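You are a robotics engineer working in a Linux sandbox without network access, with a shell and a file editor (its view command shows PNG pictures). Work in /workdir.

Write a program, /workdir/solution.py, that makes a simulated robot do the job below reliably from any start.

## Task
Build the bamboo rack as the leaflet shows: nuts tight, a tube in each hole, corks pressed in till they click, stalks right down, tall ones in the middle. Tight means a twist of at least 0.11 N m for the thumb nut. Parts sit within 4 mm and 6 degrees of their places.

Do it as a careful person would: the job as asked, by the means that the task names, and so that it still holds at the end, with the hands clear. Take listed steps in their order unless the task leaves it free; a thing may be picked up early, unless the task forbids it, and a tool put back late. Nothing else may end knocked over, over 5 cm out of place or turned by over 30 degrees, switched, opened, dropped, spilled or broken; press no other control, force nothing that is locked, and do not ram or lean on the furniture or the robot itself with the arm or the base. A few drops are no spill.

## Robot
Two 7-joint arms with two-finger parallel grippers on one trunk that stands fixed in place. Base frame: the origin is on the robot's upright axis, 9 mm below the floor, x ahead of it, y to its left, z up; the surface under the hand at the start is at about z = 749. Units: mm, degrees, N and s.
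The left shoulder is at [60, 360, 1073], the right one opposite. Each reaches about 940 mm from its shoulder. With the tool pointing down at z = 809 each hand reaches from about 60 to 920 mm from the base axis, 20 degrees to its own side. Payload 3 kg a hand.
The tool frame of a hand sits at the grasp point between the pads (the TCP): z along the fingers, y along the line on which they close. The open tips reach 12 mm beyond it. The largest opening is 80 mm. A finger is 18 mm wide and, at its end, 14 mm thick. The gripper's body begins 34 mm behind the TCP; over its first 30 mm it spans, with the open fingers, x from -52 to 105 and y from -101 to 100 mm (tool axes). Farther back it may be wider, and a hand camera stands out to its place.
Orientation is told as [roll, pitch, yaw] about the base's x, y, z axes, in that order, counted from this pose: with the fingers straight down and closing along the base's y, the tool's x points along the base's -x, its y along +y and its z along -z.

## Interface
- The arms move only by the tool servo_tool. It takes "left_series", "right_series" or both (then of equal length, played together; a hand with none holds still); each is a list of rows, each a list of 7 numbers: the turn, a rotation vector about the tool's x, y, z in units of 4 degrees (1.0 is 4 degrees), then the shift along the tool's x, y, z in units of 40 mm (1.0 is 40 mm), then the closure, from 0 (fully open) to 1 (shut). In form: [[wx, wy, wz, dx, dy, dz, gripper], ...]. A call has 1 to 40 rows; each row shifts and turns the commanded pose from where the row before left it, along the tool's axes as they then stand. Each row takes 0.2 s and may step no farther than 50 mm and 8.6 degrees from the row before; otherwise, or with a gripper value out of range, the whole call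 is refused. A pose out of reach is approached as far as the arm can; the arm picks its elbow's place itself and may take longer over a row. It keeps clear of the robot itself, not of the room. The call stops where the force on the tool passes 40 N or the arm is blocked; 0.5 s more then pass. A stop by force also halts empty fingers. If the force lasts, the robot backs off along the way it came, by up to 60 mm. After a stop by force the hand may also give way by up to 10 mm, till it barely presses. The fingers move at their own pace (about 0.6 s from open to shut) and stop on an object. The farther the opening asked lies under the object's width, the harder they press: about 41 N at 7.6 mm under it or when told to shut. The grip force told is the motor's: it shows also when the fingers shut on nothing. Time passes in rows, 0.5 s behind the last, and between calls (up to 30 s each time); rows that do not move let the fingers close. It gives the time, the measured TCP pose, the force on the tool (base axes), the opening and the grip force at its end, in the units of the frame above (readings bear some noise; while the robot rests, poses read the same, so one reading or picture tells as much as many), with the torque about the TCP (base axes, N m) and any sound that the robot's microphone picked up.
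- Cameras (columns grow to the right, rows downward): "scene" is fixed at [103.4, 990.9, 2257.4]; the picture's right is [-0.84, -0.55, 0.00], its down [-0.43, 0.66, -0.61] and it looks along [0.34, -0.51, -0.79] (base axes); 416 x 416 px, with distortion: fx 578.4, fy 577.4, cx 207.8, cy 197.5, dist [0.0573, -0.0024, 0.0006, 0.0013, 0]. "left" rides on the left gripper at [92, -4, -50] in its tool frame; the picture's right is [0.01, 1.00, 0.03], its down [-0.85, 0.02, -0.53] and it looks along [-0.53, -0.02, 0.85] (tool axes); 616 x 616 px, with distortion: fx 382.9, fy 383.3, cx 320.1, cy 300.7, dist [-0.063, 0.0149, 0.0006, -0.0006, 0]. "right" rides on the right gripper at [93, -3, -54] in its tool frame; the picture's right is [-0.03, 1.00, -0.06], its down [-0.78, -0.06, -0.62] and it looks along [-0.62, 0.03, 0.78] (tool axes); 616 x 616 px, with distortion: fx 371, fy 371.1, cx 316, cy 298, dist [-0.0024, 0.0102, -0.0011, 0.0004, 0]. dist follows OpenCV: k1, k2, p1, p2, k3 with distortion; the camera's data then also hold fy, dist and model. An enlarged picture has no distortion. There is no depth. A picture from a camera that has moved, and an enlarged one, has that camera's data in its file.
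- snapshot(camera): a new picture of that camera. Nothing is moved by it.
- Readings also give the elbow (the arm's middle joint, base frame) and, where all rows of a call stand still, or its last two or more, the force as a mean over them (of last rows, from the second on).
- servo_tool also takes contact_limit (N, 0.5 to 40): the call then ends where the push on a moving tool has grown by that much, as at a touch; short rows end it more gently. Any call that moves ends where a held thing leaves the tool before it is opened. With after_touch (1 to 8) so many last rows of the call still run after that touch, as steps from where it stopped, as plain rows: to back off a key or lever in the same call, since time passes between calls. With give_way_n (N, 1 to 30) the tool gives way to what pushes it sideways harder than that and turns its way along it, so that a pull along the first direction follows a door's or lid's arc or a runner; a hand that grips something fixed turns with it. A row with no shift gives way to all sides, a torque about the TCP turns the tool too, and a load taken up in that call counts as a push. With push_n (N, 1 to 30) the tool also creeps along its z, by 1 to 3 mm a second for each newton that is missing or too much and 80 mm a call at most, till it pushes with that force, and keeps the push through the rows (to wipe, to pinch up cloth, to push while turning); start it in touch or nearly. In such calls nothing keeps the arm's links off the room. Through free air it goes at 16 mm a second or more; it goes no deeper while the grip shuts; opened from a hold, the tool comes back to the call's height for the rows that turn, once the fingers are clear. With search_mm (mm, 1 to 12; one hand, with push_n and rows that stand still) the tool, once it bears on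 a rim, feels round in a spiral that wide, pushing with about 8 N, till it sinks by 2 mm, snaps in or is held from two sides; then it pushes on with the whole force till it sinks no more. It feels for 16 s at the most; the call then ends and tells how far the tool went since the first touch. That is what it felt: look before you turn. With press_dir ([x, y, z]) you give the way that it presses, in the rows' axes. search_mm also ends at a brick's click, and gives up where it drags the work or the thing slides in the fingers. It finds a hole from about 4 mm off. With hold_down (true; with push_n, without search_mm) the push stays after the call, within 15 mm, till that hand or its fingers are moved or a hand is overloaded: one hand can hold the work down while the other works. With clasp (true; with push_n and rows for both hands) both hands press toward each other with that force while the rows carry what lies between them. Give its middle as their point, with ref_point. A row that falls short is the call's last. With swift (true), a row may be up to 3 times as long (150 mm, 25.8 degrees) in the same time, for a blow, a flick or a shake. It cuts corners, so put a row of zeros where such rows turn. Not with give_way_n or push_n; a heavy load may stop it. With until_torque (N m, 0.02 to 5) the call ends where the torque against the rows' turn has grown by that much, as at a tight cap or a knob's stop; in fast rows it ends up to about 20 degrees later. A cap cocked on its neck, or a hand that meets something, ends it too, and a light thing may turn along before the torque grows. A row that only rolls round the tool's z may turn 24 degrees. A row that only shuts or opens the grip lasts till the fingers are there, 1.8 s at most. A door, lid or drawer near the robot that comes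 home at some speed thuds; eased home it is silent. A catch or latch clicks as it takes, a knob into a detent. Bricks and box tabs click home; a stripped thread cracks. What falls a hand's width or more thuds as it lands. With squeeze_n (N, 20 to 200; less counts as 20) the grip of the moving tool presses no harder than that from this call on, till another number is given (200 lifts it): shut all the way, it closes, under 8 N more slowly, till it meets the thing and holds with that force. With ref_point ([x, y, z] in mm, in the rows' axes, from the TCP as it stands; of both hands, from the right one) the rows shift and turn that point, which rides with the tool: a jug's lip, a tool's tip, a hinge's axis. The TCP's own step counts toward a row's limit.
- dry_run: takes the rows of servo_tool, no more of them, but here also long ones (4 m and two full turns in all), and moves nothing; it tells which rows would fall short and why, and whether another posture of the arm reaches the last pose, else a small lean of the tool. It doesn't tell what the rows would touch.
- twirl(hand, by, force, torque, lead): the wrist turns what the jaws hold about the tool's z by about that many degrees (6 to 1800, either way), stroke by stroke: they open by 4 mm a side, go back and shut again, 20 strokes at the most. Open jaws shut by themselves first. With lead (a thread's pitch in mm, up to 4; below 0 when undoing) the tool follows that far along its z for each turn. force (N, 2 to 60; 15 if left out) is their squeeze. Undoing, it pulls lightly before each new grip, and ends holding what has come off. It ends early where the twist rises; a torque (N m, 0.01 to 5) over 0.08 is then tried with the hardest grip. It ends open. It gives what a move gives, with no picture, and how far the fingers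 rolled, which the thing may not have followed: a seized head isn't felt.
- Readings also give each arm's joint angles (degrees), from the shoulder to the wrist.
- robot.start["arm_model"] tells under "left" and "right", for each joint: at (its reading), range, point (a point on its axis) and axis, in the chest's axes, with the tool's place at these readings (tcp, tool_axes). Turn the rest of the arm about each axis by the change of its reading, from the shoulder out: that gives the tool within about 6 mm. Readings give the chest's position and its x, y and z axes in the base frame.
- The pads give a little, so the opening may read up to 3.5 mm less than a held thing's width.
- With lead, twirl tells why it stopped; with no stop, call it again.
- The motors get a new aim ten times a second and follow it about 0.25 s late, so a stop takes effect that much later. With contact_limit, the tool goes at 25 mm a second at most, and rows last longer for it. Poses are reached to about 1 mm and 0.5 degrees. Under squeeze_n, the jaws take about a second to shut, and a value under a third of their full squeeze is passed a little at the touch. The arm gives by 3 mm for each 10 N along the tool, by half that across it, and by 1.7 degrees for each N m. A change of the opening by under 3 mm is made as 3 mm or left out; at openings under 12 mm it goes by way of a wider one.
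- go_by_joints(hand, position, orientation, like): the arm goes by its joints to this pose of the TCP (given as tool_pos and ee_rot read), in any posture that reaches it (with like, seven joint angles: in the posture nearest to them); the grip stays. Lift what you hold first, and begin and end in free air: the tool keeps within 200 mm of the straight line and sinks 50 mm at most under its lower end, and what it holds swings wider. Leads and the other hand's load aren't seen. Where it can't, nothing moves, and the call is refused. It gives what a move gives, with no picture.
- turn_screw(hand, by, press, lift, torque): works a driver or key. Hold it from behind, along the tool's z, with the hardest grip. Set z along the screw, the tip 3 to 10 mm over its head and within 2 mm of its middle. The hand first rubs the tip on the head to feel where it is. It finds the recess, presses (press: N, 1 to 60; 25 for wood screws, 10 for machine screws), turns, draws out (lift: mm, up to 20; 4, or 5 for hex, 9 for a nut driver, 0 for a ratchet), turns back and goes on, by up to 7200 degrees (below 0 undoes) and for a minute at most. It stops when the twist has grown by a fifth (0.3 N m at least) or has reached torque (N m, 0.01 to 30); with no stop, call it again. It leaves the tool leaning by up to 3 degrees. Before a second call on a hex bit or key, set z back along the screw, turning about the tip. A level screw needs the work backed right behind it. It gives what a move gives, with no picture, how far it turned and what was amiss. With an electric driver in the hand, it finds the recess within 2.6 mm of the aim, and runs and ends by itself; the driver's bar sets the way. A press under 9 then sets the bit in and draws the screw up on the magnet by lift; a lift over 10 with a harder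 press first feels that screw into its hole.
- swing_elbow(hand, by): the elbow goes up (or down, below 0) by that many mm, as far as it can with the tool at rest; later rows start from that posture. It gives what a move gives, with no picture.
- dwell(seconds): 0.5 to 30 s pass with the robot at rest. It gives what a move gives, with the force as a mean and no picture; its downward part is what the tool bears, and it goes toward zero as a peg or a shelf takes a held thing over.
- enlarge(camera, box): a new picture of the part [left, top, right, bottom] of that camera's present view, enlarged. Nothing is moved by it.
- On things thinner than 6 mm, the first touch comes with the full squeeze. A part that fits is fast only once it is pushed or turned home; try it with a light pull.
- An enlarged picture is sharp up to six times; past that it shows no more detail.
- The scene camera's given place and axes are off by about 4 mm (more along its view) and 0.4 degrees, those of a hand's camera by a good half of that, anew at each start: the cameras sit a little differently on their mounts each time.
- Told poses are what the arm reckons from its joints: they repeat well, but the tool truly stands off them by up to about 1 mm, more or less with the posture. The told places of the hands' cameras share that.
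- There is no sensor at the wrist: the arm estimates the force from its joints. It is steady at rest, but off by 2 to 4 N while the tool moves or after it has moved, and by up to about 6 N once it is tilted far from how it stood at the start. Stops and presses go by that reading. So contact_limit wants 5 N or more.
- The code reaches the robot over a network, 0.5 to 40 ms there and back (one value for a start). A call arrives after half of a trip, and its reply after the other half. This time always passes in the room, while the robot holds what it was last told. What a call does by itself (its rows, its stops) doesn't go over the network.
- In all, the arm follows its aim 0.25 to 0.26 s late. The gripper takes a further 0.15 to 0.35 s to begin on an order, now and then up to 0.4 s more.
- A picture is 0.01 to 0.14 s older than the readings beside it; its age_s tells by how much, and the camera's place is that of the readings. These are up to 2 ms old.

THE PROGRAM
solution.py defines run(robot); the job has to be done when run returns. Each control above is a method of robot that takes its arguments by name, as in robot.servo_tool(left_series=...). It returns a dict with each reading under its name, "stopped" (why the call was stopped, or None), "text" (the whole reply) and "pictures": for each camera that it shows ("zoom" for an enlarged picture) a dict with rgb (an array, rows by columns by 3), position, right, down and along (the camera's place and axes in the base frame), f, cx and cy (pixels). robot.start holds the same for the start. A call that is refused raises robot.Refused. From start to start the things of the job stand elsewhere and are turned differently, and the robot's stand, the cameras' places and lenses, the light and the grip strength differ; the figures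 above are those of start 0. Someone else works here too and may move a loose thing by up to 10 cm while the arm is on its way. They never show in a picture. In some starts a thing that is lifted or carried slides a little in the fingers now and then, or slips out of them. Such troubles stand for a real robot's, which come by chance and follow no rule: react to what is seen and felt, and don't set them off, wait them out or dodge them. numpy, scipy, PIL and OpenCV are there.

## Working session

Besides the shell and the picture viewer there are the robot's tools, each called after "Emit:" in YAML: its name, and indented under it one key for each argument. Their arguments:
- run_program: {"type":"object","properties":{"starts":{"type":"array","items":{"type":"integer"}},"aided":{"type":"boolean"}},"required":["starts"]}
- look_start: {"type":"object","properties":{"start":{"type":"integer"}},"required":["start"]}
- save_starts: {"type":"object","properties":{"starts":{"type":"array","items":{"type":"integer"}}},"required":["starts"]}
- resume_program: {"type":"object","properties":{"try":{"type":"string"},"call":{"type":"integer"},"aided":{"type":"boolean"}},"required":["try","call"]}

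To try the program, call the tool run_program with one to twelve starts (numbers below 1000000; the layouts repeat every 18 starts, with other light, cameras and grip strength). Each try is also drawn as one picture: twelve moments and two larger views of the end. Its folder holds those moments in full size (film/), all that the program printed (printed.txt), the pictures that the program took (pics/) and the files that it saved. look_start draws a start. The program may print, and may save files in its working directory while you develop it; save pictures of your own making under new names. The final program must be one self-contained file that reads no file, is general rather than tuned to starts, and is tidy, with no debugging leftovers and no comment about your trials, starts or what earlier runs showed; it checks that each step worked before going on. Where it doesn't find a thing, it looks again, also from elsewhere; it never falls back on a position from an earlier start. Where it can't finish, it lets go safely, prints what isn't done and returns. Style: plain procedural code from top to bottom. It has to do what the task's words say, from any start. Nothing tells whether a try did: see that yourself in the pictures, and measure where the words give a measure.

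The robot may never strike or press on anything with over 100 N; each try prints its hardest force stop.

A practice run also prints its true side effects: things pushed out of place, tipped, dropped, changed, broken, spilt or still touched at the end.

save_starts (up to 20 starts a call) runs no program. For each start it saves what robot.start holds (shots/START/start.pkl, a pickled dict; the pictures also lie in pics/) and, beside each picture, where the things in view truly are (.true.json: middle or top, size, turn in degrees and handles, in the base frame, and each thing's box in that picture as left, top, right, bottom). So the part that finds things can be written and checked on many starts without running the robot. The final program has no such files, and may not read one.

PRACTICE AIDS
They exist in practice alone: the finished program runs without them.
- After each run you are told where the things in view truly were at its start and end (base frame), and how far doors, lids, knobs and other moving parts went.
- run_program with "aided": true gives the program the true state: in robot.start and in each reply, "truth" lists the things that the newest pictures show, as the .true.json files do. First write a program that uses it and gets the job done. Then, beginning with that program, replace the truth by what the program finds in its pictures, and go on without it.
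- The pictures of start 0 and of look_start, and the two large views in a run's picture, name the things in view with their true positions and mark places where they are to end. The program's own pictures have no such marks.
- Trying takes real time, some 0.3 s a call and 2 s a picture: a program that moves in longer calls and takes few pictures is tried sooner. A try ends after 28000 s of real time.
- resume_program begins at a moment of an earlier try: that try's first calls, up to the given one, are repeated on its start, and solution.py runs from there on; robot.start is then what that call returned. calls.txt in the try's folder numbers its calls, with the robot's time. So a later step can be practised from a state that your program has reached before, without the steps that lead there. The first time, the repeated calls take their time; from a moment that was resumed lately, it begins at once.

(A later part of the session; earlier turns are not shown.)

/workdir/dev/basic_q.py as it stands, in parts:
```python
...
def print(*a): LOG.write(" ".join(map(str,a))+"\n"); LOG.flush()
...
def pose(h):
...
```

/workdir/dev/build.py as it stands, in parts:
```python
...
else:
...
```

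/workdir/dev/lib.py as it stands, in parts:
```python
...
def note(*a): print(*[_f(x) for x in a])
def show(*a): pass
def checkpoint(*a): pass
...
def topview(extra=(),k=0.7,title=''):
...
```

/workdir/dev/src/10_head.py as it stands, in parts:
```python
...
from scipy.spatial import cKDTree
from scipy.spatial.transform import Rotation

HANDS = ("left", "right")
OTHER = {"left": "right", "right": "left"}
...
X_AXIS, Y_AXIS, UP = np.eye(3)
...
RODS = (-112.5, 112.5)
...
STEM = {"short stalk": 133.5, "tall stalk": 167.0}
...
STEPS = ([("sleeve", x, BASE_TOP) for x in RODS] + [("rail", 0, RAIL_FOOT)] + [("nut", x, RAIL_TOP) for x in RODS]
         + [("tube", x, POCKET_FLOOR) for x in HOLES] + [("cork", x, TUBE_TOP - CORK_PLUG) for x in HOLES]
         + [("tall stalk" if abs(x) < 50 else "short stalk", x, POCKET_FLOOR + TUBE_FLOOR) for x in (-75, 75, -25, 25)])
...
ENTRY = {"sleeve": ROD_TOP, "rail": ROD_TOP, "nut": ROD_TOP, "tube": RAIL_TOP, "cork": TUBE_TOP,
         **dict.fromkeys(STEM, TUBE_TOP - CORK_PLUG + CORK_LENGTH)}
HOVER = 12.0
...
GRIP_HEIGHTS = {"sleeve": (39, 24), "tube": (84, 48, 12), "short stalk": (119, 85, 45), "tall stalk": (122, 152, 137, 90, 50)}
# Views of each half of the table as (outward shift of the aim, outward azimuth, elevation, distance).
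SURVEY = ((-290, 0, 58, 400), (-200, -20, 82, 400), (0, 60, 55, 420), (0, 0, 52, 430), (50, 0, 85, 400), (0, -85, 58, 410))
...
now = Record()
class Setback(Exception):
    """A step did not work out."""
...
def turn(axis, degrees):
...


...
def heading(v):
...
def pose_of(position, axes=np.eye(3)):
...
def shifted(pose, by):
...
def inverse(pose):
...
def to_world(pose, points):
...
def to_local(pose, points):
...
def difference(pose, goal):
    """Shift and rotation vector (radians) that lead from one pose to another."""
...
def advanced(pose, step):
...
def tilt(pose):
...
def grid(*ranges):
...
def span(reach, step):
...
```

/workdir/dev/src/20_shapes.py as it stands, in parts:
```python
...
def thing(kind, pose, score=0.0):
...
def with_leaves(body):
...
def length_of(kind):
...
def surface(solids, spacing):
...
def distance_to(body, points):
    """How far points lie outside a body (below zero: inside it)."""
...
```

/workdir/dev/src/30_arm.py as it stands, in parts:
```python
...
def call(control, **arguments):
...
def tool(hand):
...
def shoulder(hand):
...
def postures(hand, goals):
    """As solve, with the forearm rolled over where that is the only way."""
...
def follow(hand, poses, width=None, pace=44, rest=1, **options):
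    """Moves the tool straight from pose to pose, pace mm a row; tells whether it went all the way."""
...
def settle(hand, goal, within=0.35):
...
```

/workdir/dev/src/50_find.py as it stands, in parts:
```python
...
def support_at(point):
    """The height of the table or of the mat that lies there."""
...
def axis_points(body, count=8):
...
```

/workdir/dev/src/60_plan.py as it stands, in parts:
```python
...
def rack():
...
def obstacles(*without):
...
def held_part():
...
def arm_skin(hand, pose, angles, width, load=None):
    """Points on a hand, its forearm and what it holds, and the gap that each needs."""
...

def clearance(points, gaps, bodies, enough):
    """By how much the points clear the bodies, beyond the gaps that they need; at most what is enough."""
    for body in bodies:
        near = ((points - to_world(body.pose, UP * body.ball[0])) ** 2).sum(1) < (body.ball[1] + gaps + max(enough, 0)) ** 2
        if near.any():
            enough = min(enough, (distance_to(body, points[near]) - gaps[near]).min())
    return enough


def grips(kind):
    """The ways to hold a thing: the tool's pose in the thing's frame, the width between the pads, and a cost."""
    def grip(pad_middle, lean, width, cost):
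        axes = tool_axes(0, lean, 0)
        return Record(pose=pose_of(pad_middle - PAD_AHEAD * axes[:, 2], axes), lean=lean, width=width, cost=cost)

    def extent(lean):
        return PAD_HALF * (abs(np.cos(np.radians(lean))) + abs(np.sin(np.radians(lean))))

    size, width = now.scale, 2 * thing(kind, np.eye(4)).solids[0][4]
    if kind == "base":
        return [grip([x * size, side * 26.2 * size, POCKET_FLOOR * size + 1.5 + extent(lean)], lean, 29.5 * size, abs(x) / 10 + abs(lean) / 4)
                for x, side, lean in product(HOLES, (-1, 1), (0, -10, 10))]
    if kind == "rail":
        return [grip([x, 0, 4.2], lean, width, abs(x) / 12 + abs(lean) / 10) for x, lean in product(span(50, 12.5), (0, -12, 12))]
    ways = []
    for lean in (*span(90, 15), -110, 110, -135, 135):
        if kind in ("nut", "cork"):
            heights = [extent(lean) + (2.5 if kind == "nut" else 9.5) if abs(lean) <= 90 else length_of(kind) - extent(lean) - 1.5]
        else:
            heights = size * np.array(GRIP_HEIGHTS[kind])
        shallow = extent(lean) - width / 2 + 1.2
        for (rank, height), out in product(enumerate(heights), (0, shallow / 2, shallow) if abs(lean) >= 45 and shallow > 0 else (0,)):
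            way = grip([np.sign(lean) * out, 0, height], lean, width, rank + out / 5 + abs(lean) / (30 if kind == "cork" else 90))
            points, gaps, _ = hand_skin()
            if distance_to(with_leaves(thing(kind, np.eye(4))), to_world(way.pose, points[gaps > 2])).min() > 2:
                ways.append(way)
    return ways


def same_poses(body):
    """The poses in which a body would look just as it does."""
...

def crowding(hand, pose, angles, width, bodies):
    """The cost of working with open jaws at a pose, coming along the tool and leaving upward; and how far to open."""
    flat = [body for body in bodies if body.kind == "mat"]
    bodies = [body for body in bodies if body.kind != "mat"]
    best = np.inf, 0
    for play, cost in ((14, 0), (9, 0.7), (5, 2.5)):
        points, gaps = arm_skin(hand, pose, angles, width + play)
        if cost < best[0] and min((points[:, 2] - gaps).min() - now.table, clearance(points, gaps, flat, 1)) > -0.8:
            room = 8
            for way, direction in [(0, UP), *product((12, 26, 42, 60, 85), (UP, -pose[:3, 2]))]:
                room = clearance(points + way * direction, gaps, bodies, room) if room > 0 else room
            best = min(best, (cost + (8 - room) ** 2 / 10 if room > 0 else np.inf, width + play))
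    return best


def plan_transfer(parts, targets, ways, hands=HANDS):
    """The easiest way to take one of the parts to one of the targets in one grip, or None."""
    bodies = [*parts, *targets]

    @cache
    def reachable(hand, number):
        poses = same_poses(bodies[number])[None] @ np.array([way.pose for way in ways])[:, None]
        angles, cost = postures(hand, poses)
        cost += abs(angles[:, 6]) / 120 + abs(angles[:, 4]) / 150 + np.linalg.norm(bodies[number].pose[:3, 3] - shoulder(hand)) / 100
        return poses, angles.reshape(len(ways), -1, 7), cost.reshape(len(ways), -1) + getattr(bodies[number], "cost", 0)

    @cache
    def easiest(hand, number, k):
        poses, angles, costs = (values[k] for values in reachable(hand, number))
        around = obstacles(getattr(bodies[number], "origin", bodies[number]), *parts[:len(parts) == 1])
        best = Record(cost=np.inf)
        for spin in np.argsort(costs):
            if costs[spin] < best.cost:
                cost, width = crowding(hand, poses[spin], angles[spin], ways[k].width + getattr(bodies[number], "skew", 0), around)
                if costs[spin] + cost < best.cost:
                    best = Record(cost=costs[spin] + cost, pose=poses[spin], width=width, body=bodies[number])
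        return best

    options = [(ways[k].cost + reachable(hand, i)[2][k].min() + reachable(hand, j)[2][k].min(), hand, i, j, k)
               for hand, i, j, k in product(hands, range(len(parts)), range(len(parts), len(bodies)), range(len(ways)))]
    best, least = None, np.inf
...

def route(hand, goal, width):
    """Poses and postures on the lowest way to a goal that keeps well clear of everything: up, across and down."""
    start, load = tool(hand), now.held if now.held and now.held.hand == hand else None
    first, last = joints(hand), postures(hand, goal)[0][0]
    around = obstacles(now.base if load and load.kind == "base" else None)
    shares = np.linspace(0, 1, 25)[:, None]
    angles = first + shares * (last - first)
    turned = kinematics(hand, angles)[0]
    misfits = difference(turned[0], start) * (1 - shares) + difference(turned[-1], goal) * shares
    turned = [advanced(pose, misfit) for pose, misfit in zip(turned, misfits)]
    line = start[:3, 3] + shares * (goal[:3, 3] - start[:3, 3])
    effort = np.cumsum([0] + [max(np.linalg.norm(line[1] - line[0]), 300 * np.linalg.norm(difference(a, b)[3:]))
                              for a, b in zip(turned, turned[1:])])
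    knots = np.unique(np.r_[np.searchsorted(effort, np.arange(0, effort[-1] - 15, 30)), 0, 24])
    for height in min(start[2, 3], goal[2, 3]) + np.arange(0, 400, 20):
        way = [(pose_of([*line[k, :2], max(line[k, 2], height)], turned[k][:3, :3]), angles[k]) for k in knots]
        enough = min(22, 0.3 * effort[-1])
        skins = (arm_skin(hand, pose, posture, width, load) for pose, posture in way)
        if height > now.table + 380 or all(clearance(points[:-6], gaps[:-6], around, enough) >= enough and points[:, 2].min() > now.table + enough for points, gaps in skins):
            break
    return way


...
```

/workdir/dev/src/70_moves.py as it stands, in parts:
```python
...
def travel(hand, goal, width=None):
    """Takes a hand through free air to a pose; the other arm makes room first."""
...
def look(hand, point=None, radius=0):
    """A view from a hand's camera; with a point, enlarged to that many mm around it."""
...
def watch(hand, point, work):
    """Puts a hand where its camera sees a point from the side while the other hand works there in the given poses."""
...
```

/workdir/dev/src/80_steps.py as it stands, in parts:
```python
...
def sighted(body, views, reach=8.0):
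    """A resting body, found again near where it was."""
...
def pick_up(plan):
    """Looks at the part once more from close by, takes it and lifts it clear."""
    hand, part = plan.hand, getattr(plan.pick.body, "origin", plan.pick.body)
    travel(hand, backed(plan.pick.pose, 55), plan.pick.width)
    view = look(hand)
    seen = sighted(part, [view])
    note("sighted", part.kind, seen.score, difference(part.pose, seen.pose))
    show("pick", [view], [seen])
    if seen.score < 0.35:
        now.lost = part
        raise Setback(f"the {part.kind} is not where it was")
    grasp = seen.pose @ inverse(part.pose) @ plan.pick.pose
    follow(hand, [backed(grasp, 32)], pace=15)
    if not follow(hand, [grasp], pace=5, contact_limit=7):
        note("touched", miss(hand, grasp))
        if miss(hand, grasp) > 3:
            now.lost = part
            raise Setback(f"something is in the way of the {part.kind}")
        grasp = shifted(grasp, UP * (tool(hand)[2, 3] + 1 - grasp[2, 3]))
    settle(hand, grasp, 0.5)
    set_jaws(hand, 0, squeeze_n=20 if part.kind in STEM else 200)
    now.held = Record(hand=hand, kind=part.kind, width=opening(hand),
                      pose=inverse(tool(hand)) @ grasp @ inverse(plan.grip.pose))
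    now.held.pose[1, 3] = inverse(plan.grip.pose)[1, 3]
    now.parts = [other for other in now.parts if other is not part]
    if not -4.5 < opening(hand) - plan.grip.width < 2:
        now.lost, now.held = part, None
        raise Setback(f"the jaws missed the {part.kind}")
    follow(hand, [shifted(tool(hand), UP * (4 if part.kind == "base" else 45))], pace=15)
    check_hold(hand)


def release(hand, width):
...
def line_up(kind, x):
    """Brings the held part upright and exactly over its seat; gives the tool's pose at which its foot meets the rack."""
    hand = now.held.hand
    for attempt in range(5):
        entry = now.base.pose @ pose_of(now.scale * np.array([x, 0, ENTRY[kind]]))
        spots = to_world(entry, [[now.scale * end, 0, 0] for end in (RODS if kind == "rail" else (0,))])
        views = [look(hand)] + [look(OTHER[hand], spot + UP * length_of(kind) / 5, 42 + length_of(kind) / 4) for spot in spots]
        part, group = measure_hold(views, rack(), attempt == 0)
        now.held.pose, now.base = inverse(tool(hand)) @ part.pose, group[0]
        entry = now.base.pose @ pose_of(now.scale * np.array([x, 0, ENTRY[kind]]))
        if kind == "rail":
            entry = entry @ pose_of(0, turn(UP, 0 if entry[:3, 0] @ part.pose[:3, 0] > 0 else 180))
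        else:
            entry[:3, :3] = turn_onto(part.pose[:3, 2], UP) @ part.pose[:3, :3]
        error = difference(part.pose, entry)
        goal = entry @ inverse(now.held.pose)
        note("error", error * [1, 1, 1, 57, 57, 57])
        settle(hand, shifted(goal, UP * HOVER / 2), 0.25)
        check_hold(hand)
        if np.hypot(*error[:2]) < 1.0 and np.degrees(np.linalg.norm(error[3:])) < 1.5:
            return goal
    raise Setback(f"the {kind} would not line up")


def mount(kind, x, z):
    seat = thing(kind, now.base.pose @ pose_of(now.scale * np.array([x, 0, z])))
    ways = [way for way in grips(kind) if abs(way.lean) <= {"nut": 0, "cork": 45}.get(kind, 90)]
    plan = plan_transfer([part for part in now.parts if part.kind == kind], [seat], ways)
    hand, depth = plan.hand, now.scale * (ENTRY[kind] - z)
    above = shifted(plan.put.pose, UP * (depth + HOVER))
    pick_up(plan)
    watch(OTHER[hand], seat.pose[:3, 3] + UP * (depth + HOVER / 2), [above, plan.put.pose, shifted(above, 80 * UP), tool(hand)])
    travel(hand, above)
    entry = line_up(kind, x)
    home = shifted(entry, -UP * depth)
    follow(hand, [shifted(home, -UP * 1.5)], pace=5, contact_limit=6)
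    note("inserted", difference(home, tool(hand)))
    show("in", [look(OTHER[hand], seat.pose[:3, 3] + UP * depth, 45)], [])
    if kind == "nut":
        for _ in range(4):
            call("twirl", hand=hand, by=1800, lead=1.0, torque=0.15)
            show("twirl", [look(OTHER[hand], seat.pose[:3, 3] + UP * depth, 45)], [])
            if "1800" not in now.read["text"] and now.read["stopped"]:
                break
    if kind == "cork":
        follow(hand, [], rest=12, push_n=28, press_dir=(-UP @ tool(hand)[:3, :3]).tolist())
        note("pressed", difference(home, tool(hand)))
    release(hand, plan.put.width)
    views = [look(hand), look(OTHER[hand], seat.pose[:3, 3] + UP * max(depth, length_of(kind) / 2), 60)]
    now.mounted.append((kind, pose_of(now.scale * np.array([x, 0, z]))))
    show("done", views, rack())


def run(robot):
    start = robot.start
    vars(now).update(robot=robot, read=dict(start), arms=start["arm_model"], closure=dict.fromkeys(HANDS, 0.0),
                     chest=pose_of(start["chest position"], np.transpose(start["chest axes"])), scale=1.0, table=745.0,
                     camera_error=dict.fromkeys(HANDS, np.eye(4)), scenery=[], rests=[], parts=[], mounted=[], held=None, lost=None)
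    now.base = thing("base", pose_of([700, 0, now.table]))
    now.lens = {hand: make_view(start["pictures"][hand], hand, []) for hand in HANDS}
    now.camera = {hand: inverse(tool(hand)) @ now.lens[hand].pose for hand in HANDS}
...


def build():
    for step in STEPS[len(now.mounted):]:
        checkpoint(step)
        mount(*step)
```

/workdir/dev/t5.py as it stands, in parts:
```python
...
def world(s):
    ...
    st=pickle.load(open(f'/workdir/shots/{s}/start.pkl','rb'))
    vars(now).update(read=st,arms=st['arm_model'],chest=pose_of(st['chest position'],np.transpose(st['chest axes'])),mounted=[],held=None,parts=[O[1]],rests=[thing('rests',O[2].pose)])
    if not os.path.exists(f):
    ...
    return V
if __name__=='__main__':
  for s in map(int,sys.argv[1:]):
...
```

```bash
cd /workdir/dev; python3 - <<'E'
import re
s=open('src/60_plan.py').read()
a=s.index('def crowding('); b=s.index('def route(')
new='''def crowding(hand, pose, angles, width, bodies):
    """The cost of working with open jaws at a pose, coming along the tool and leaving upward; and how far to open."""
    flat = [body for body in bodies if body.kind == "mat"]
    bodies = [body for body in bodies if body.kind != "mat"]
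    weights = np.array([0.02 if body.kind == "base" else 0.1 for body in bodies])
    best = np.inf, 0
    for play, cost in ((14, 0), (9, 0.7), (5, 2.5)):
        points, gaps = arm_skin(hand, pose, angles, width + play)
        if cost < best[0] and min((points[:, 2] - gaps).min() - now.table, clearance(points, gaps, flat, 1)) > -0.8:
            rooms = np.full(len(bodies), 8.0)
            for way, direction in [(0, UP), *product((12, 26, 42, 60, 85), (UP, -pose[:3, 2]))]:
                rooms = rooms_from(points + way * direction, gaps, bodies, rooms) if rooms.min() > 0 else rooms
            if rooms.min() > 0 and width + play < 80:
                best = min(best, (cost + weights @ (8 - rooms) ** 2, width + play))
    return best


def stances(hand, body, ways):
    """For each way to hold a body: the tool's poses all round it, with the arm's posture and its cost.

    A thing that lies may also be taken askew, as it swings into line when the jaws close.
    """
    found = []
    for swing in (0, -20, 20, -40, 40) if getattr(body, "may_swing", False) else (0,):
        poses = same_poses(body)[None] @ np.array([way.pose for way in ways])[:, None]
        poses[..., :3, :3] = turn(UP, swing) @ poses[..., :3, :3]
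        angles, costs = (values.reshape(*poses.shape[:2], -1) for values in postures(hand, poses))
        costs = (costs[..., 0] + abs(angles[..., 6]) / 120 + abs(angles[..., 4]) / 150 + 6 * abs(poses[..., 2, 1])
                 + np.linalg.norm(body.pose[:3, 3] - shoulder(hand)) / 100 + abs(swing) / 5 + getattr(body, "cost", 0))
        slant = np.radians(abs(swing))
        found += [Record(hand=hand, body=body, way=way, poses=poses[k], angles=angles[k], costs=costs[k], best=None,
                         width=way.width / np.cos(slant) + 25 * np.tan(slant))
                  for k, way in enumerate(ways) if np.isfinite(costs[k]).any()]
    return found


def easiest(stance, around):
    """The easiest of a stance's poses among the bodies around it."""
    if stance.best is None:
        stance.best = Record(cost=np.inf)
        for k in np.argsort(stance.costs):
            if stance.costs[k] < stance.best.cost - 0.5:
                cost, width = crowding(stance.hand, stance.poses[k], stance.angles[k], stance.width, around)
                if stance.costs[k] + cost < stance.best.cost:
                    stance.best = Record(cost=stance.costs[k] + cost, pose=stance.poses[k], width=width, body=stance.body)
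    return stance.best


def plan_transfer(parts, targets, ways, gone=(), dearest=60):
    """The easiest way to take one of the parts to one of the targets in one grip, or None."""
    options, best = [], None
    for hand in HANDS:
        picks, puts = ([stance for body in bodies for stance in stances(hand, body, ways)] for bodies in (parts, targets))
        options += [(pick.way.cost + pick.costs.min() + put.costs.min(), pick, put)
                    for pick, put in product(picks, puts) if pick.way is put.way]
    for least, pick, put in sorted(options, key=lambda option: option[0]):
        if least < dearest - 0.5:
            cost = pick.way.cost + easiest(pick, obstacles(pick.body, *gone)).cost
            if cost + put.costs.min() < dearest and cost + easiest(put, obstacles(pick.body, *gone)).cost < dearest:
                dearest = cost + put.best.cost
                best = Record(hand=pick.hand, grip=pick.way, pick=pick.best, put=put.best, cost=dearest)
    return best


def floor_room(points, *without):
    """How far places lie from everything that stands on the table, from the mats' rims and from the table's edge."""
    places = points.reshape(-1, 3) * [1, 1, 0]
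    room = to_local(now.table_edge, places)[:, 0] + 10
    for body in obstacles(*without):
        if body.kind == "mat":
            rim = (abs(to_local(body.pose, places)[:, :2]) - body.solids[0][3:5]).max(1)
            room = np.minimum(room, 5 * abs(rim) - 60)
        else:
            room = np.minimum(room, distance_to(body, places + UP * (now.table + 15)))
    return room.reshape(points.shape[:-1])


def free_spots(part, count=4):
    """The part at free places that suit both arms: upright, or lying if it is a stalk or has to be turned over."""
    lying = part.kind in STEM or (tilt(part.pose) > 120 and part.kind != "sleeve")
    places = grid(np.arange(440, 800, 20), now.base.pose[1, 3] + span(380, 20), [0])
    strain = np.max([np.linalg.norm((places - shoulder(hand))[:, :2], axis=1) for hand in HANDS], 0)
    skin, spots = surface(with_leaves(part).solids, 40) - UP * length_of(part.kind) / 2, []
    for yaw in range(0, 360, 30) if lying or part.kind == "rail" else (0,):
        axes = turn(UP, yaw) @ turn(Y_AXIS, 87 * lying)
        room = floor_room(places[:, None] + skin @ axes.T, part).min(1)
        costs = np.maximum(0, 60 - room) / 10 + np.maximum(0, strain - 650) / 30
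        spots += [(cost, yaw, place, axes) for cost, place in zip(costs[room > 15], places[room > 15])]
    chosen = []
    for cost, yaw, place, axes in sorted(spots, key=lambda spot: spot[0]):
        foot = place - axes[:, 2] * [1, 1, 0] * length_of(part.kind) / 2
        spot = pose_of(foot + UP * (support_at(place) + lying * part.solids[0][3]), axes)
        if all(np.linalg.norm(difference(spot, other.pose) * [1, 1, 1, 90, 90, 90]) > 90 for other in chosen):
            chosen.append(Record(**vars(thing(part.kind, spot)), cost=cost))
        if len(chosen) == count * (1 + lying):
            break
    return chosen


def rack_strain(pose):
    """How badly the base would stand for the arms; infinite if neither can turn a nut on one of its rods."""
    rods = to_world(pose, [[x * now.scale, 0, 0] for x in RODS])
    left, right = (np.linalg.norm((rods - shoulder(hand))[:, :2], axis=1) for hand in HANDS)
    farthest = np.minimum(left, right).max()
    strain = np.clip((right.max() - 745) / 12, 0, 4) + np.clip((left.max() - 780) / 20, 0, 4) + max(0, farthest - 745) / 12
    return strain if farthest < 775 else np.inf


def plan_base():
    """The way to slide the base to where the arms reach all of it, or None if it is best left where it is."""
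    start, skin, options = now.base.pose, surface(now.base.solids[:1], 12), []
    for x, y, yaw in grid(np.arange(-240, 20, 15), span(150, 15), span(90, 10)):
        step = np.array([x, y, 0, 0, 0, np.radians(yaw)])
        options.append((rack_strain(advanced(start, step)) + 1.5 + hypot(x, y) / 80 + abs(yaw) / 50, step))
    around, targets = [body for body in obstacles(now.base) if all(body.kind != kind for kind, _ in now.mounted)], []
    for cost, step in sorted(options, key=lambda option: option[0]):
        if cost >= rack_strain(start) or len(targets) == 6:
            break
        swept = np.vstack([to_world(advanced(start, share * step), skin) for share in np.linspace(0, 1, 9)[1:]])
        gaps = np.repeat(np.linspace(2, 14, 8), len(skin))
        if to_local(now.table_edge, swept)[:, 0].min() > 0 and clearance(swept, gaps, around, 0) >= 0:
            targets.append(Record(**vars(thing("base", advanced(start, step))), cost=cost))
    return plan_transfer([now.base], targets, grips("base"))


def plan_mounting(parts, seats, gone=()):
    """The easiest way to take one of the parts straight to one of the seats, or None."""
    best = None
    for kind in dict.fromkeys(seat.kind for seat in seats):
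        ways = [way for way in grips(kind) if abs(way.lean) <= MOST_LEAN.get(kind, 90)]
        of_kind = ([body for body in bodies if body.kind == kind] for bodies in (parts, seats))
        best = plan_transfer(*of_kind, ways, gone, best.cost if best else 60) or best
    return best


def plan_relay(parts, seats, gone=()):
    """The way to set one of the parts down where it can be taken better, or None."""
    for part in parts:
        spots = [spot for spot in free_spots(part) if not seats or tilt(part.pose) > 120 or plan_mounting([spot], seats, [part, *gone])]
        plan = plan_transfer([part], spots, grips(part.kind), gone)
        if plan:
            return plan
    return None


def plan_step(seats):
    """What to do next toward filling the seats: mount a part, set one down elsewhere first, or clear the way to one."""
    parts = [part for part in now.parts if any(part.kind == seat.kind for seat in seats)]
    for askew in (False, True):
        for part in parts:
            part.may_swing = askew and part.kind in GRIP_HEIGHTS and abs(tilt(part.pose) - 90) < 20
        chosen = [part for part in parts if part.may_swing == askew]
        plan = plan_mounting(chosen, seats) or plan_relay(chosen, seats)
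        if plan:
            return plan
    for part, other in sorted(product(parts, now.parts), key=lambda pair: distance_to(pair[0], axis_points(pair[1])).min()):
        if other is not part and distance_to(part, axis_points(other)).min() < 130:
            plan = (plan_mounting([part], seats, [other]) or plan_relay([part], seats, [other])) and plan_relay([other], [])
            if plan:
                return plan
    raise Setback(f"no {seats[0].kind} can be taken")


def open_seats():
    """The parts of the leaflet's present step that are still to be mounted, each in its place, from left to right."""
    steps = [step for step in STEPS if step not in now.done]
    seats = [Record(**vars(thing(kind, now.base.pose @ pose_of(now.scale * np.array([x, 0, z])))), step=(kind, x, z))
             for kind, x, z in steps if z == steps[0][2]]
    seats.sort(key=lambda seat: -seat.pose[1, 3])
    for rank, seat in enumerate(seats):
        seat.cost = 4 * rank
    return seats


'''
s=s[:a]+new+s[b:]
a=s.index('def clearance('); b=s.index('def grips(')
s=s[:a]+'''def rooms_from(points, gaps, bodies, enough):
    """By how much the points clear each body, beyond the gaps that they need; at most what is enough."""
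    rooms = np.array(np.broadcast_to(enough, len(bodies)), float)
    if bodies:
        middles = np.array([body.pose[:3, 3] + body.ball[0] * body.pose[:3, 2] for body in bodies])
        radii = np.array([body.ball[1] for body in bodies]) + np.maximum(rooms, 0)
        near = cdist(middles, points) < radii[:, None] + gaps
        for k in np.flatnonzero(near.any(1)):
            rooms[k] = min(rooms[k], (distance_to(bodies[k], points[near[k]]) - gaps[near[k]]).min())
    return rooms


def clearance(points, gaps, bodies, enough):
    return rooms_from(points, gaps, bodies, enough).min(initial=enough)


'''+s[b:]
open('src/60_plan.py','w').write(s)
h=open('src/10_head.py').read()
h=h.replace('from scipy.spatial.transform','from scipy.spatial.distance import cdist\nfrom scipy.spatial.transform')
h=h.replace('# Views of each half','MOST_LEAN = {"nut": 0, "cork": 45}\n# Views of each half')
open('src/10_head.py','w').write(h)
t=open('t5.py').read()
t=t[:t.index("if __name__")].replace('mounted=[],','mounted=[],done=[],')+'''def desc(p): return '%s%s l%d h%d c%.0f/%.0f'%(p.hand[0].upper(),'' if hasattr(p.put.body,'step') else '>RELAY',p.grip.lean,p.grip.pose[2,3],p.pick.cost,p.put.cost-getattr(p.put.body,'cost',0))
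if __name__=='__main__':
  for s in map(int,sys.argv[1:]):
    world(s); t0=time.time(); out=[]; p=plan_base(); hands=[]
    if p: out.append('BASE %s %s'%(np.round(difference(now.base.pose,p.put.body.pose)[[0,1,5]]*[1,1,57.3]),desc(p))); old=now.base; now.base=thing('base',p.put.body.pose); hands=[old]
    out.append('strain %.1f'%rack_strain(now.base.pose)); last=None
    cv2.imwrite(f'/workdir/view/top{s}.png',topview(hands,title=s)[::-1,::-1,::-1])
    for n in range(30):
        seats=open_seats()
        if not seats: break
        t=time.time()
        try: p=plan_step(seats)
        except Setback as e:
            out.append('FAIL(%s)'%e); seat=seats[0]; cv2.imwrite(f'/workdir/view/fail{s}.png',topview(title=s)[::-1,::-1,::-1])
        else:
            k=p.pick.body.kind; out.append(('' if k==last else k.upper()[:5]+' ')+desc(p)+(' %.0fs'%(time.time()-t) if time.time()-t>8 else '')); last=k
            now.parts=[q for q in now.parts if q is not p.pick.body]; seat=p.put.body
        if hasattr(seat,'step'): now.done.append(seat.step); now.mounted.append((seat.kind,inverse(now.base.pose)@seat.pose))
        else: now.parts.append(thing(seat.kind,seat.pose))
    print(s,'%.0fs'%(time.time()-t0),'; '.join(out),flush=True)
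'''
open('t5.py','w').write(t)
E
pgrep -f t5.py; ls /workdir/data/*/world.pkl | wc -l; grep -E "^[0-9]" /tmp/t5.out | tr '\n' ' '; (python3 t5.py 0 2 > /tmp/a.out 2>&1 &) ; python3 t5.py 14 1; sleep 20; cat /tmp/a.out
```

```text
3024
16
0 17 [] 1 17 [] 2 17 [] 3 17 [] 4 17 [] 5 17 [] 6 17 [] 7 17 [] 8 17 [] 9 17 [] 10 17 [] 11 17 [] 12 17 [] 14 218s BASE [-30.   0. -10.] L>RELAY l0 h25 c8/8; strain 0.0; SLEEV L l15 h41 c7/7; TUBE L>RELAY l0 h86 c8/8 25s; SLEEV L l0 h41 c9/9; RAIL L l0 h7 c8/7; NUT R l0 h14 c7/11; R l0 h14 c7/12; TUBE R l0 h86 c7/8; L l0 h86 c8/7; L l0 h86 c8/8; L l0 h86 c8/8; CORK R l0 h21 c8/8; R l0 h21 c8/8; R l15 h23 c9/8; SHORT R>RELAY l90 h117 c9/7 13s; CORK R l0 h21 c8/8; SHORT L l-75 h118 c8/9; R l75 h118 c9/10; TALL  R>RELAY l-110 h48 c8/8 100s; L l90 h120 c9/9; R l75 h151 c24/14 44s
1 40s BASE [-75.  15. -40.] R>RELAY l0 h25 c9/9; strain 0.0; SLEEV L l15 h43 c6/7; L l45 h42 c17/9; RAIL L l0 h7 c9/7; NUT R l0 h14 c7/12; R l0 h14 c7/12; TUBE L l0 h89 c8/7; L l0 h89 c8/7; L l0 h89 c8/8; L l-15 h89 c9/8; CORK R l0 h21 c7/8; R l0 h21 c7/8; R l0 h21 c8/8; R l-15 h23 c8/8; SHORT R l75 h122 c9/10; TALL  R l60 h157 c9/9; R l75 h156 c10/9; SHORT R>RELAY l110 h85 c9/7 15s; R l-75 h122 c17/10
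0 125s BASE [-30. -15. -30.] R>RELAY l0 h25 c9/9; strain 0.0; SLEEV L l15 h43 c6/7; L l-15 h43 c7/9; RAIL L l0 h7 c10/7; NUT R l0 h14 c7/12; TALL  R>RELAY l-90 h92 c15/7 22s; NUT R l0 h14 c7/12; TUBE L l0 h89 c8/7; L l0 h89 c8/7; L l0 h89 c9/8; L l-15 h89 c9/8; CORK R l0 h21 c7/8; R l0 h21 c7/8; R l0 h21 c8/8; SHORT R>RELAY l-75 h122 c10/8 11s; CORK R l0 h21 c8/8; SHORT R l90 h122 c9/10; TALL  L l90 h125 c8/9; R l90 h155 c8/10; SHORT R>RELAY l-75 h47 c18/7 59s; L l90 h122 c12/9
2 70s BASE [-75.  15.  60.] L>RELAY l0 h25 c9/8; strain 0.0; SLEEV L l15 h43 c7/8; L l-15 h43 c8/9; RAIL L l0 h7 c9/8; NUT R l0 h14 c6/12; R l0 h14 c6/12; TUBE L l-15 h89 c9/7; L l-15 h89 c9/8; L l45 h88 c12/9; FAIL(no tube can be taken); CORK R l0 h21 c6/8; R l0 h21 c7/8; R l0 h21 c7/8; SHORT R>RELAY l-60 h123 c10/9 18s; CORK R l0 h21 c9/8; SHORT R l75 h123 c8/10; TALL  R l-60 h157 c10/10; R l90 h125 c8/14; SHORT R l-60 h123 c9/11
```

```bash
cd /workdir/dev; cat > tops.py <<'E'
import cv2,sys,numpy as np
I=[cv2.imread(f'/workdir/view/{a if a[0]=="f" else "top"+a}.png') for a in sys.argv[1:]]
if len(I)%2: I.append(I[0]*0)
cv2.imwrite('/workdir/view/m.png',np.vstack([np.hstack(I[i:i+2]) for i in range(0,len(I),2)]))
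E
python3 tops.py 0 1 2 14; pgrep -f t5.py;  ls /workdir/data/*/world.pkl | wc -l
```

```text
18
```

View /workdir/view/m.png

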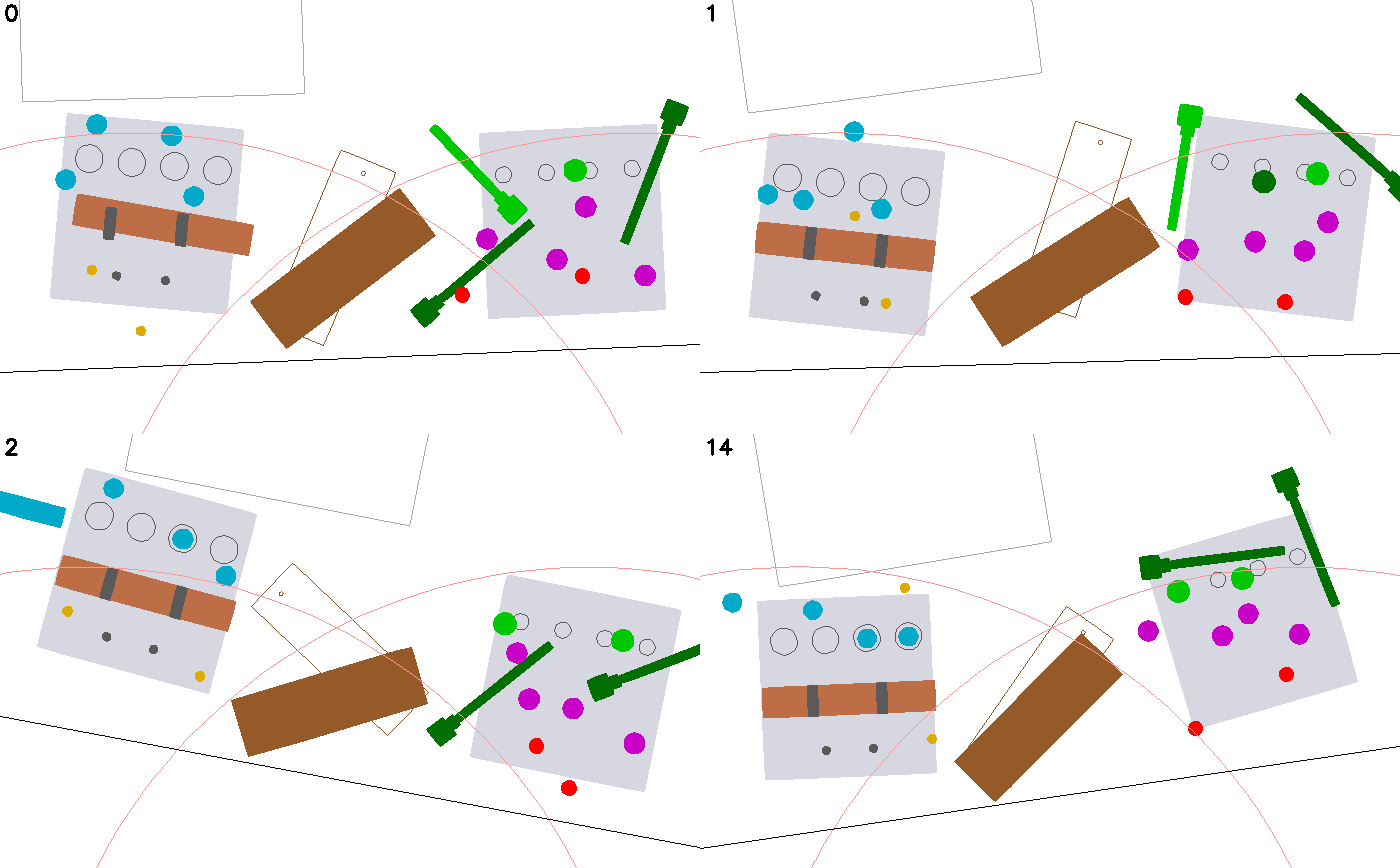

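```bash
cd /workdir/dev; python3 - <<'E'
s=open('src/80_steps.py').read()
a=s.index('def mount('); b=s.index('def run(')
s=s[:a]+'''def slide_base(plan):
    hand = plan.hand
    pick_up(plan)
    follow(hand, [shifted(plan.put.pose, UP)], pace=12)
    now.base = thing("base", pose_of([*held_part().pose[:2, 3], now.base.pose[2, 3]], turn(UP, heading(held_part().pose[:3, 0]))))
    release(hand, plan.put.width)
    view = look(hand)
    seen = sighted(now.base, [view])
    note("slid", seen.score, difference(now.base.pose, seen.pose) * [1, 1, 1, 57, 57, 57])
    show("slid", [view], [seen])
    now.base = seen


def set_down(plan):
    hand = plan.hand
    travel(hand, shifted(plan.put.pose, UP * 30))
    follow(hand, [shifted(plan.put.pose, -UP * 0.5)], pace=3, contact_limit=5)
    now.parts.append(thing(now.held.kind, plan.put.body.pose))
    release(hand, plan.put.width)


def mount(plan):
    hand, seat, (kind, x, z) = plan.hand, plan.put.body, plan.put.body.step
    depth = now.scale * (ENTRY[kind] - z)
    above = shifted(plan.put.pose, UP * (depth + HOVER))
    watch(OTHER[hand], seat.pose[:3, 3] + UP * (depth + HOVER / 2), [above, plan.put.pose, shifted(above, 80 * UP), tool(hand)])
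    travel(hand, above)
    entry = line_up(kind, x)
    home = shifted(entry, -UP * depth)
    checkpoint("lined up", home)
    follow(hand, [shifted(home, -UP * 1.5)], pace=5, contact_limit=6)
    note("inserted", difference(home, tool(hand)))
    show("in", [look(OTHER[hand], seat.pose[:3, 3] + UP * depth, 45)], [])
    if kind == "nut":
        for _ in range(3):
            call("twirl", hand=hand, by=1800, lead=1.0, torque=0.15)
            show("twirl", [look(hand), look(OTHER[hand], seat.pose[:3, 3] + UP * depth, 45)], rack())
            if now.read["stopped"]:
                break
    if kind == "cork":
        follow(hand, [], rest=12, push_n=28, press_dir=(-UP @ tool(hand)[:3, :3]).tolist())
        note("pressed", difference(home, tool(hand)))
    release(hand, plan.put.width)
    views = [look(hand), look(OTHER[hand], seat.pose[:3, 3] + UP * max(depth, length_of(kind) / 2), 60)]
    now.mounted.append((kind, pose_of(now.scale * np.array([x, 0, z]))))
    now.done.append(seat.step)
    show("done", views, rack())


'''+s[b:]
s=s.replace("mounted=[], held","mounted=[], done=[], held")
s=s[:s.index('def build(')]+'''def build():
    while seats := open_seats():
        checkpoint([seat.step for seat in seats])
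        if not now.mounted and (plan := plan_base()):
            slide_base(plan)
            seats = open_seats()
        plan = plan_step(seats)
        note("plan", plan.pick.body.kind, plan.hand, "lean", plan.grip.lean, plan.grip.pose[:3, 3], "pick", plan.pick.pose, plan.pick.width, plan.pick.cost, "put", plan.put.pose, plan.put.width, plan.put.cost)
        pick_up(plan)
        (mount if hasattr(plan.put.body, "step") else set_down)(plan)
'''
s=s.replace('getattr(plan.pick.body, "origin", plan.pick.body)','plan.pick.body').replace('4 if part.kind == "base" else 45','1 if part.kind == "base" else 45')
s=s.replace('settle(hand, grasp, 0.5)','settle(hand, grasp, 0.8)').replace('HOVER / 2), 0.25)','HOVER / 2), 0.5)')
open('src/80_steps.py','w').write(s)
E
python3 build.py stop=4
```

```text
1559 lines
```

Emit:
run_program:
  starts: [1]

```text
start 1: the program ran to its end; ended at 380 s after 137 calls; force stops 0; side effects: none; picture: runs/011_start1/film.png
truly, at the start (base frame, mm): rack base middle [726.0, 21.0, 794.0], turned -17.0 degrees; brass sleeve middle [731.0, 337.0, 781.0], turned -82.0 degrees; brass sleeve middle [606.0, 292.0, 781.0], turned -79.0 degrees; tube rail middle [687.0, 350.0, 770.0], turned -96.0 degrees; glass tube middle [761.0, 460.0, 805.0], turned 20.0 degrees; glass tube middle [753.0, 410.0, 805.0], turned 3.0 degrees; glass tube middle [852.0, 338.0, 797.0], turned -73.0 degrees; glass tube middle [741.0, 298.0, 805.0], turned 40.0 degrees; short bamboo stalk middle [801.0, -130.0, 760.0], turned 81.0 degrees; tall bamboo stalk middle [781.0, -248.0, 862.0], turned 90.0 degrees; tall bamboo stalk middle [832.0, -376.0, 763.0], turned -41.0 degrees; short bamboo stalk middle [792.0, -325.0, 846.0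], turned 165.0 degrees; thumb nut middle [616.0, -136.0, 762.0], turned 158.0 degrees; thumb nut middle [609.0, -279.0, 762.0], turned -38.0 degrees; cork middle [683.0, -139.0, 766.0], turned 47.0 degrees; cork middle [695.0, -235.0, 766.0], turned 130.0 degrees
truly, at the end (base frame, mm): rack base middle [649.0, 35.0, 794.0], turned -58.0 degrees; brass sleeve middle [711.0, -62.0, 794.0], turned -20.0 degrees; brass sleeve middle [588.0, 133.0, 794.0], turned -91.0 degrees; tube rail middle [649.0, 36.0, 823.0], turned -57.0 degrees; glass tube middle [761.0, 460.0, 805.0], turned 20.0 degrees; glass tube middle [753.0, 410.0, 805.0], turned 3.0 degrees; glass tube middle [852.0, 338.0, 797.0], turned -73.0 degrees; glass tube middle [741.0, 298.0, 805.0], turned 40.0 degrees; short bamboo stalk middle [801.0, -131.0, 760.0], turned 81.0 degrees; tall bamboo stalk middle [781.0, -248.0, 862.0], turned 90.0 degrees; tall bamboo stalk middle [835.0, -379.0, 762.0], turned -40.0 degrees; short bamboo stalk middle [792.0, -325.0, 846.0], turned 165.0 degrees; thumb nut middle [588.0, 133.0, 834.0], turned -25.0 degrees; thumb nut middle [609.0, -279.0, 762.0], turned -38.0 degrees; cork middle [683.0, -139.0, 766.0], turned 47.0 degrees; cork middle [695.0, -235.0, 766.0], turned 130.0 degrees
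```

```bash
cd /workdir; grep -v "^   *#" runs/011_start1/log.txt | grep -v " pic " | cut -c1-230; tail -32 runs/011_start1/log.txt | grep "^   *#" | cut -c1-500
```

```text
  71    40 #30 survey 1.02 748.3 [[leaflet <[961.3 257.1 832.6] z[0.5 0.07 0.87] x7> 0] [mat <[705.2 348.8 747.7] z[0 0 1] x-96> 0.69] [tube holder <[786.2 432.6 756.4] z[0 0 1] x83> 0.74] [tube holder <[779.4 371.8 756.7] z[0 0 1
  71    40 #30 ===== [[sleeve 112.5 21] [sleeve -112.5 21]]
  92    76 #32 sighted base 0.93 [-0.23 -0.73 -0.1 0 0 0]
 107    91 #41 slid 0.92 [-1.45 -1.23 -0.14 0.07 0 -0.37]
 110    91 #41 plan sleeve left lean 15 [0.83 0 43] pick <[607.6 292.4 799.4] z[-0.26 0.04 -0.96] x169> 27.7 6.42 put <[588.9 131.3 812.6] z[-0.24 0.09 -0.97] x160> 27.7 7.17
 114    97 #43 sighted sleeve 0.84 [-0.01 -0.12 -0.06 0 -0 -0]
 120   103 #47 watch right 37 4.88 <[585.4 -86.4 978.3] z[0 0.64 -0.77] x-90>
 127   108 #51 measured 0.82 [0.09 -0.1 -0.02 -0.25 -0.64 -0.07] rack 0.81 [0.11 0.69 0.35 -0.02 -0.03 0.01]
 127   108 #51 error [0.47 -0.02 -12.1 0.06 0.44 -0]
 131   111 #54 ===== lined up <[590 131.7 812.4] z[-0.25 0.09 -0.96] x160>
 133   113 #55 inserted [0.51 -0.23 58.3 -0 -0.01 0]
 137   116 #60 ===== [[sleeve -112.5 21]]
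 140   116 #60 plan sleeve left lean 45 [9.05 0 42.2] pick <[722.4 338.4 798.4] z[0.71 -0.13 -0.7] x-9> 18.7 16.8 put <[706.3 -68.8 812] z[0.45 0.54 -0.71] x49> 27.7 9.18
 147   125 #62 sighted sleeve 0.83 [-0.67 0.46 -0.02 0 0 -0]
 153   131 #66 watch right 47 6.68 <[775.1 -307.5 1063.3] z[-0.12 0.45 -0.88] x-74>
 174   144 #71 measured 0.76 [-0.42 -0.23 -0.01 0.02 -0.84 0] rack 0.83 [-0.05 0.46 0.01 0.07 0.04 -0.01]
 174   144 #71 error [1.41 0.69 -12.5 0.96 -0.36 0]
 178   146 #75 measured 0.72 [-0.09 -0.12 -0.08 0.09 0.02 0.09] rack 0.85 [0.03 0.04 0 0.06 0.03 -0.01]
 178   146 #75 error [-0.15 0.41 -6.27 0.17 -0.05 -0]
 178   146 #75 ===== lined up <[706.7 -68.6 811.9] z[0.46 0.55 -0.7] x50>
 183   150 #76 inserted [-0.22 -0.89 0.23 -0 0 0]
 188   153 #81 ===== [[rail 0 69]]
 188   153 #81 plan rail left lean 0 [0 0 7.4] pick <[687.6 350.6 773.5] z[0 0 -1] x83> 57.3 9.26 put <[650.2 35.5 826.4] z[0 0 -1] x122> 57.3 7.44
 192   157 #83 sighted rail 0.95 [-0.12 -0 0.03 0 -0 -0]
 198   164 #87 watch right 25 5.87 <[538.8 -151.9 978.5] z[0.32 0.56 -0.77] x-120>
 207   169 #92 measured 0.9 [-0.09 0.09 -0.34 0.08 -0.04 -0.02] rack 0.58 [0.31 -0.95 0.71 -0.06 0.04 -0.02]
 207   169 #92 error [0.47 -0.35 -10.6 -0.29 0.09 0.03]
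 210   173 #95 ===== lined up <[650.2 35.1 827.1] z[0 0 -1] x122>
 212   175 #96 inserted [-0.08 0.02 5.03 -0 -0.01 -0]
 217   177 #101 ===== [[nut 112.5 77.5] [nut -112.5 77.5]]
 218   177 #101 plan nut right lean 0 [0 0 14.5] pick <[615.9 -135.6 770.4] z[-0.07 -0.05 -1] x-150> 34.8 6.85 put <[588.7 131.8 843.2] z[0 0 -1] x-139> 34.8 11.9
 221   182 #102 posture reset 2.06 [4.2 -40.8 -24.6 141.2 -15.8 77.3 -11.5] [-26.5 -36.7 0 141.5 0 75.1 -26.6]
 226   188 #107 sighted nut 0.79 [0.06 -0.19 -0.06 -0 -0 0]
 232   194 #111 watch left 109 6.47 <[591.3 351.2 984.7] z[0 -0.64 -0.77] x90>
 241   201 #115 measured 0.61 [-1.54 0.04 0.31 -0 -9.52 0] rack 0.74 [0.13 0.03 -0.46 -0.09 0 -0.22]
 241   201 #115 error [0.19 -0.92 -11.2 -5.93 7.55 0]
 247   204 #119 measured 0.56 [0.4 0.06 0.25 -0 0.82 0] rack 0.77 [0.01 0.08 0.02 -0.05 0.03 0.03]
 247   204 #119 error [0.28 0.05 -6.15 0.42 -0.79 -0]
 250   207 #122 ===== lined up <[590.5 133.1 843] z[-0.12 -0.1 -0.99] x-139>
 252   209 #123 inserted [-0.38 0.06 5.81 0 -0 -0]
 470   380 #137 ===== [[nut -112.5 77.5]]
 470   380 #137 END
          #109 . servo r 8 [[contact_limit 7]] -> [616.2 -135.4 770.4] F[0.8 0.6 0] w34.9 
          #110 . servo r 2 [[squeeze_n 200]] -> [616.1 -135.3 770.3] F[0.9 0.9 -0.3] w19.7 
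          #111 . servo r 5 [] -> [615.4 -135.9 815.9] F[0.7 0 -0.5] w19.7 
          #112 . servo l 15 [] -> [592.3 350.8 985.1] F[0.7 -1.7 -1] w79.9 
          #113 . servo r 13 [] -> [588.1 132.3 866.4] F[0.3 0.6 -1.2] w19.7 
          #116 . servo r 7 [] -> [590.2 131.9 861.5] F[-0.1 -0.8 -0.8] w19.7 
          #117 . servo r 2 [] -> [590.4 133.2 861.5] F[-0.2 -0.5 0.4] w19.7 
          #120 . servo r 2 [] -> [591.1 133.2 861.2] F[-0.3 0.7 -0.7] w19.7 
          #121 . servo r 2 [] -> [590.3 133 862.1] F[0.7 -0.5 0.4] w19.7 
          #122 . servo r 2 [] -> [590.4 132.8 860.9] F[-0.1 -0.3 -0.1] w19.7 
          #123 . servo r 5 [[contact_limit 6]] -> [590.1 133.2 848.8] F[0.9 0 -0.5] w18.7 stopped in row 5 (right hand): the force on the tool changed by as much as was asked; the commanded pose now lies on the row's line, as far along as the tool got STOPPED=stopped in row 5 (right hand): the force on the tool changed by as much as was asked; the commanded pose now lies on the row's line, as far along as the tool got
          #125 . twirl r 0 [[by 1800] [lead 1] [torque 0.15]] -> [588.6 132.7 845.9] F[0.1 0.4 -0.1] w30.2 fingers rolled: 1000.0 | strokes: 7
          #128 . twirl r 0 [[by 1800] [lead 1] [torque 0.15]] -> [588.5 132.9 843.7] F[0 0.5 0.8] w31.2 fingers rolled: 900.0 | strokes: 6
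          #131 . twirl r 0 [[by 1800] [lead 1] [torque 0.15]] -> [588.5 133 842.9] F[0.7 0.9 0.4] w31.4 fingers rolled: 429.0 | strokes: 5 | stopped: the twist at the wrist rose to the torque asked for STOPPED=the twist at the wrist rose to the torque asked for
          #134 . servo r 2 [] -> [588.5 133 842.9] F[0.8 0.8 0.4] w34.3 
          #135 . servo r 4 [] -> [594.6 137.5 897.2] F[0.2 0.5 0.4] w34.3 
```

```bash
cd /workdir; cat > dev/dm.py <<'E'
"""dm.py RUN height n1 n2 ... : montage of debug pictures"""
import cv2,sys,glob,numpy as np
r,h=sys.argv[1],int(sys.argv[2]); T=[]
for n in sys.argv[3:]:
    n,_,sel=n.partition(':')
    f=glob.glob(f'/workdir/runs/{r}*/d{int(n):03d}_*.jpg')[0]; im=cv2.imread(f); s=len(im)
    for k in range(im.shape[1]//s):
        if sel and str(k) not in sel: continue
        t=cv2.resize(im[:,k*s:k*s+s],(h,h),interpolation=cv2.INTER_AREA); cv2.putText(t,f.split('/')[-1][1:-4],(4,16),0,.55,(0,0,255),2); T.append(t)
c=min(len(T),max(1,1500//h))
while len(T)%c: T.append(T[0]*0)
cv2.imwrite('/workdir/view/m.png',np.vstack([np.hstack(T[i:i+c]) for i in range(0,len(T),c)]))
E
ls runs/011_start1/*.jpg | xargs -n1 basename | tr '\n' ' '; grep -E "#(55|96|76) \." runs/011_start1/log.txt | cut -c1-160;  python3 dev/dm.py 011 370 4 5 13 14 17 18 19 22
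```

```text
d001_survey.jpg d002_pick.jpg d003_slid.jpg d004_pick.jpg d005_align.jpg d006_in.jpg d007_done.jpg d008_pick.jpg d009_align.jpg d010_align.jpg d011_in.jpg d012_done.jpg d013_pick.jpg d014_align.jpg d015_in.jpg d016_done.jpg d017_pick.jpg d018_align.jpg d019_align.jpg d020_in.jpg d021_twirl.jpg d022_twirl.jpg d023_twirl.jpg d024_done.jpg           #55 . servo l 17 [[contact_limit 6]] -> [590.5 131.5 870.7] F[0.7 -1.7 2.2] w12.7 stopped in row 6 (left hand): the force on the tool changed by as mu
          #76 . servo l 17 [[contact_limit 6]] -> [706.5 -69.5 812.1] F[-1 -1.2 -0.4] w12.2 stopped in row 17 (left hand): the force on the tool changed by as m
          #96 . servo l 7 [[contact_limit 6]] -> [650.1 35.1 832.1] F[0.2 -1.5 0.5] w42.9 stopped in row 7 (left hand): the force on the tool changed by as much
```

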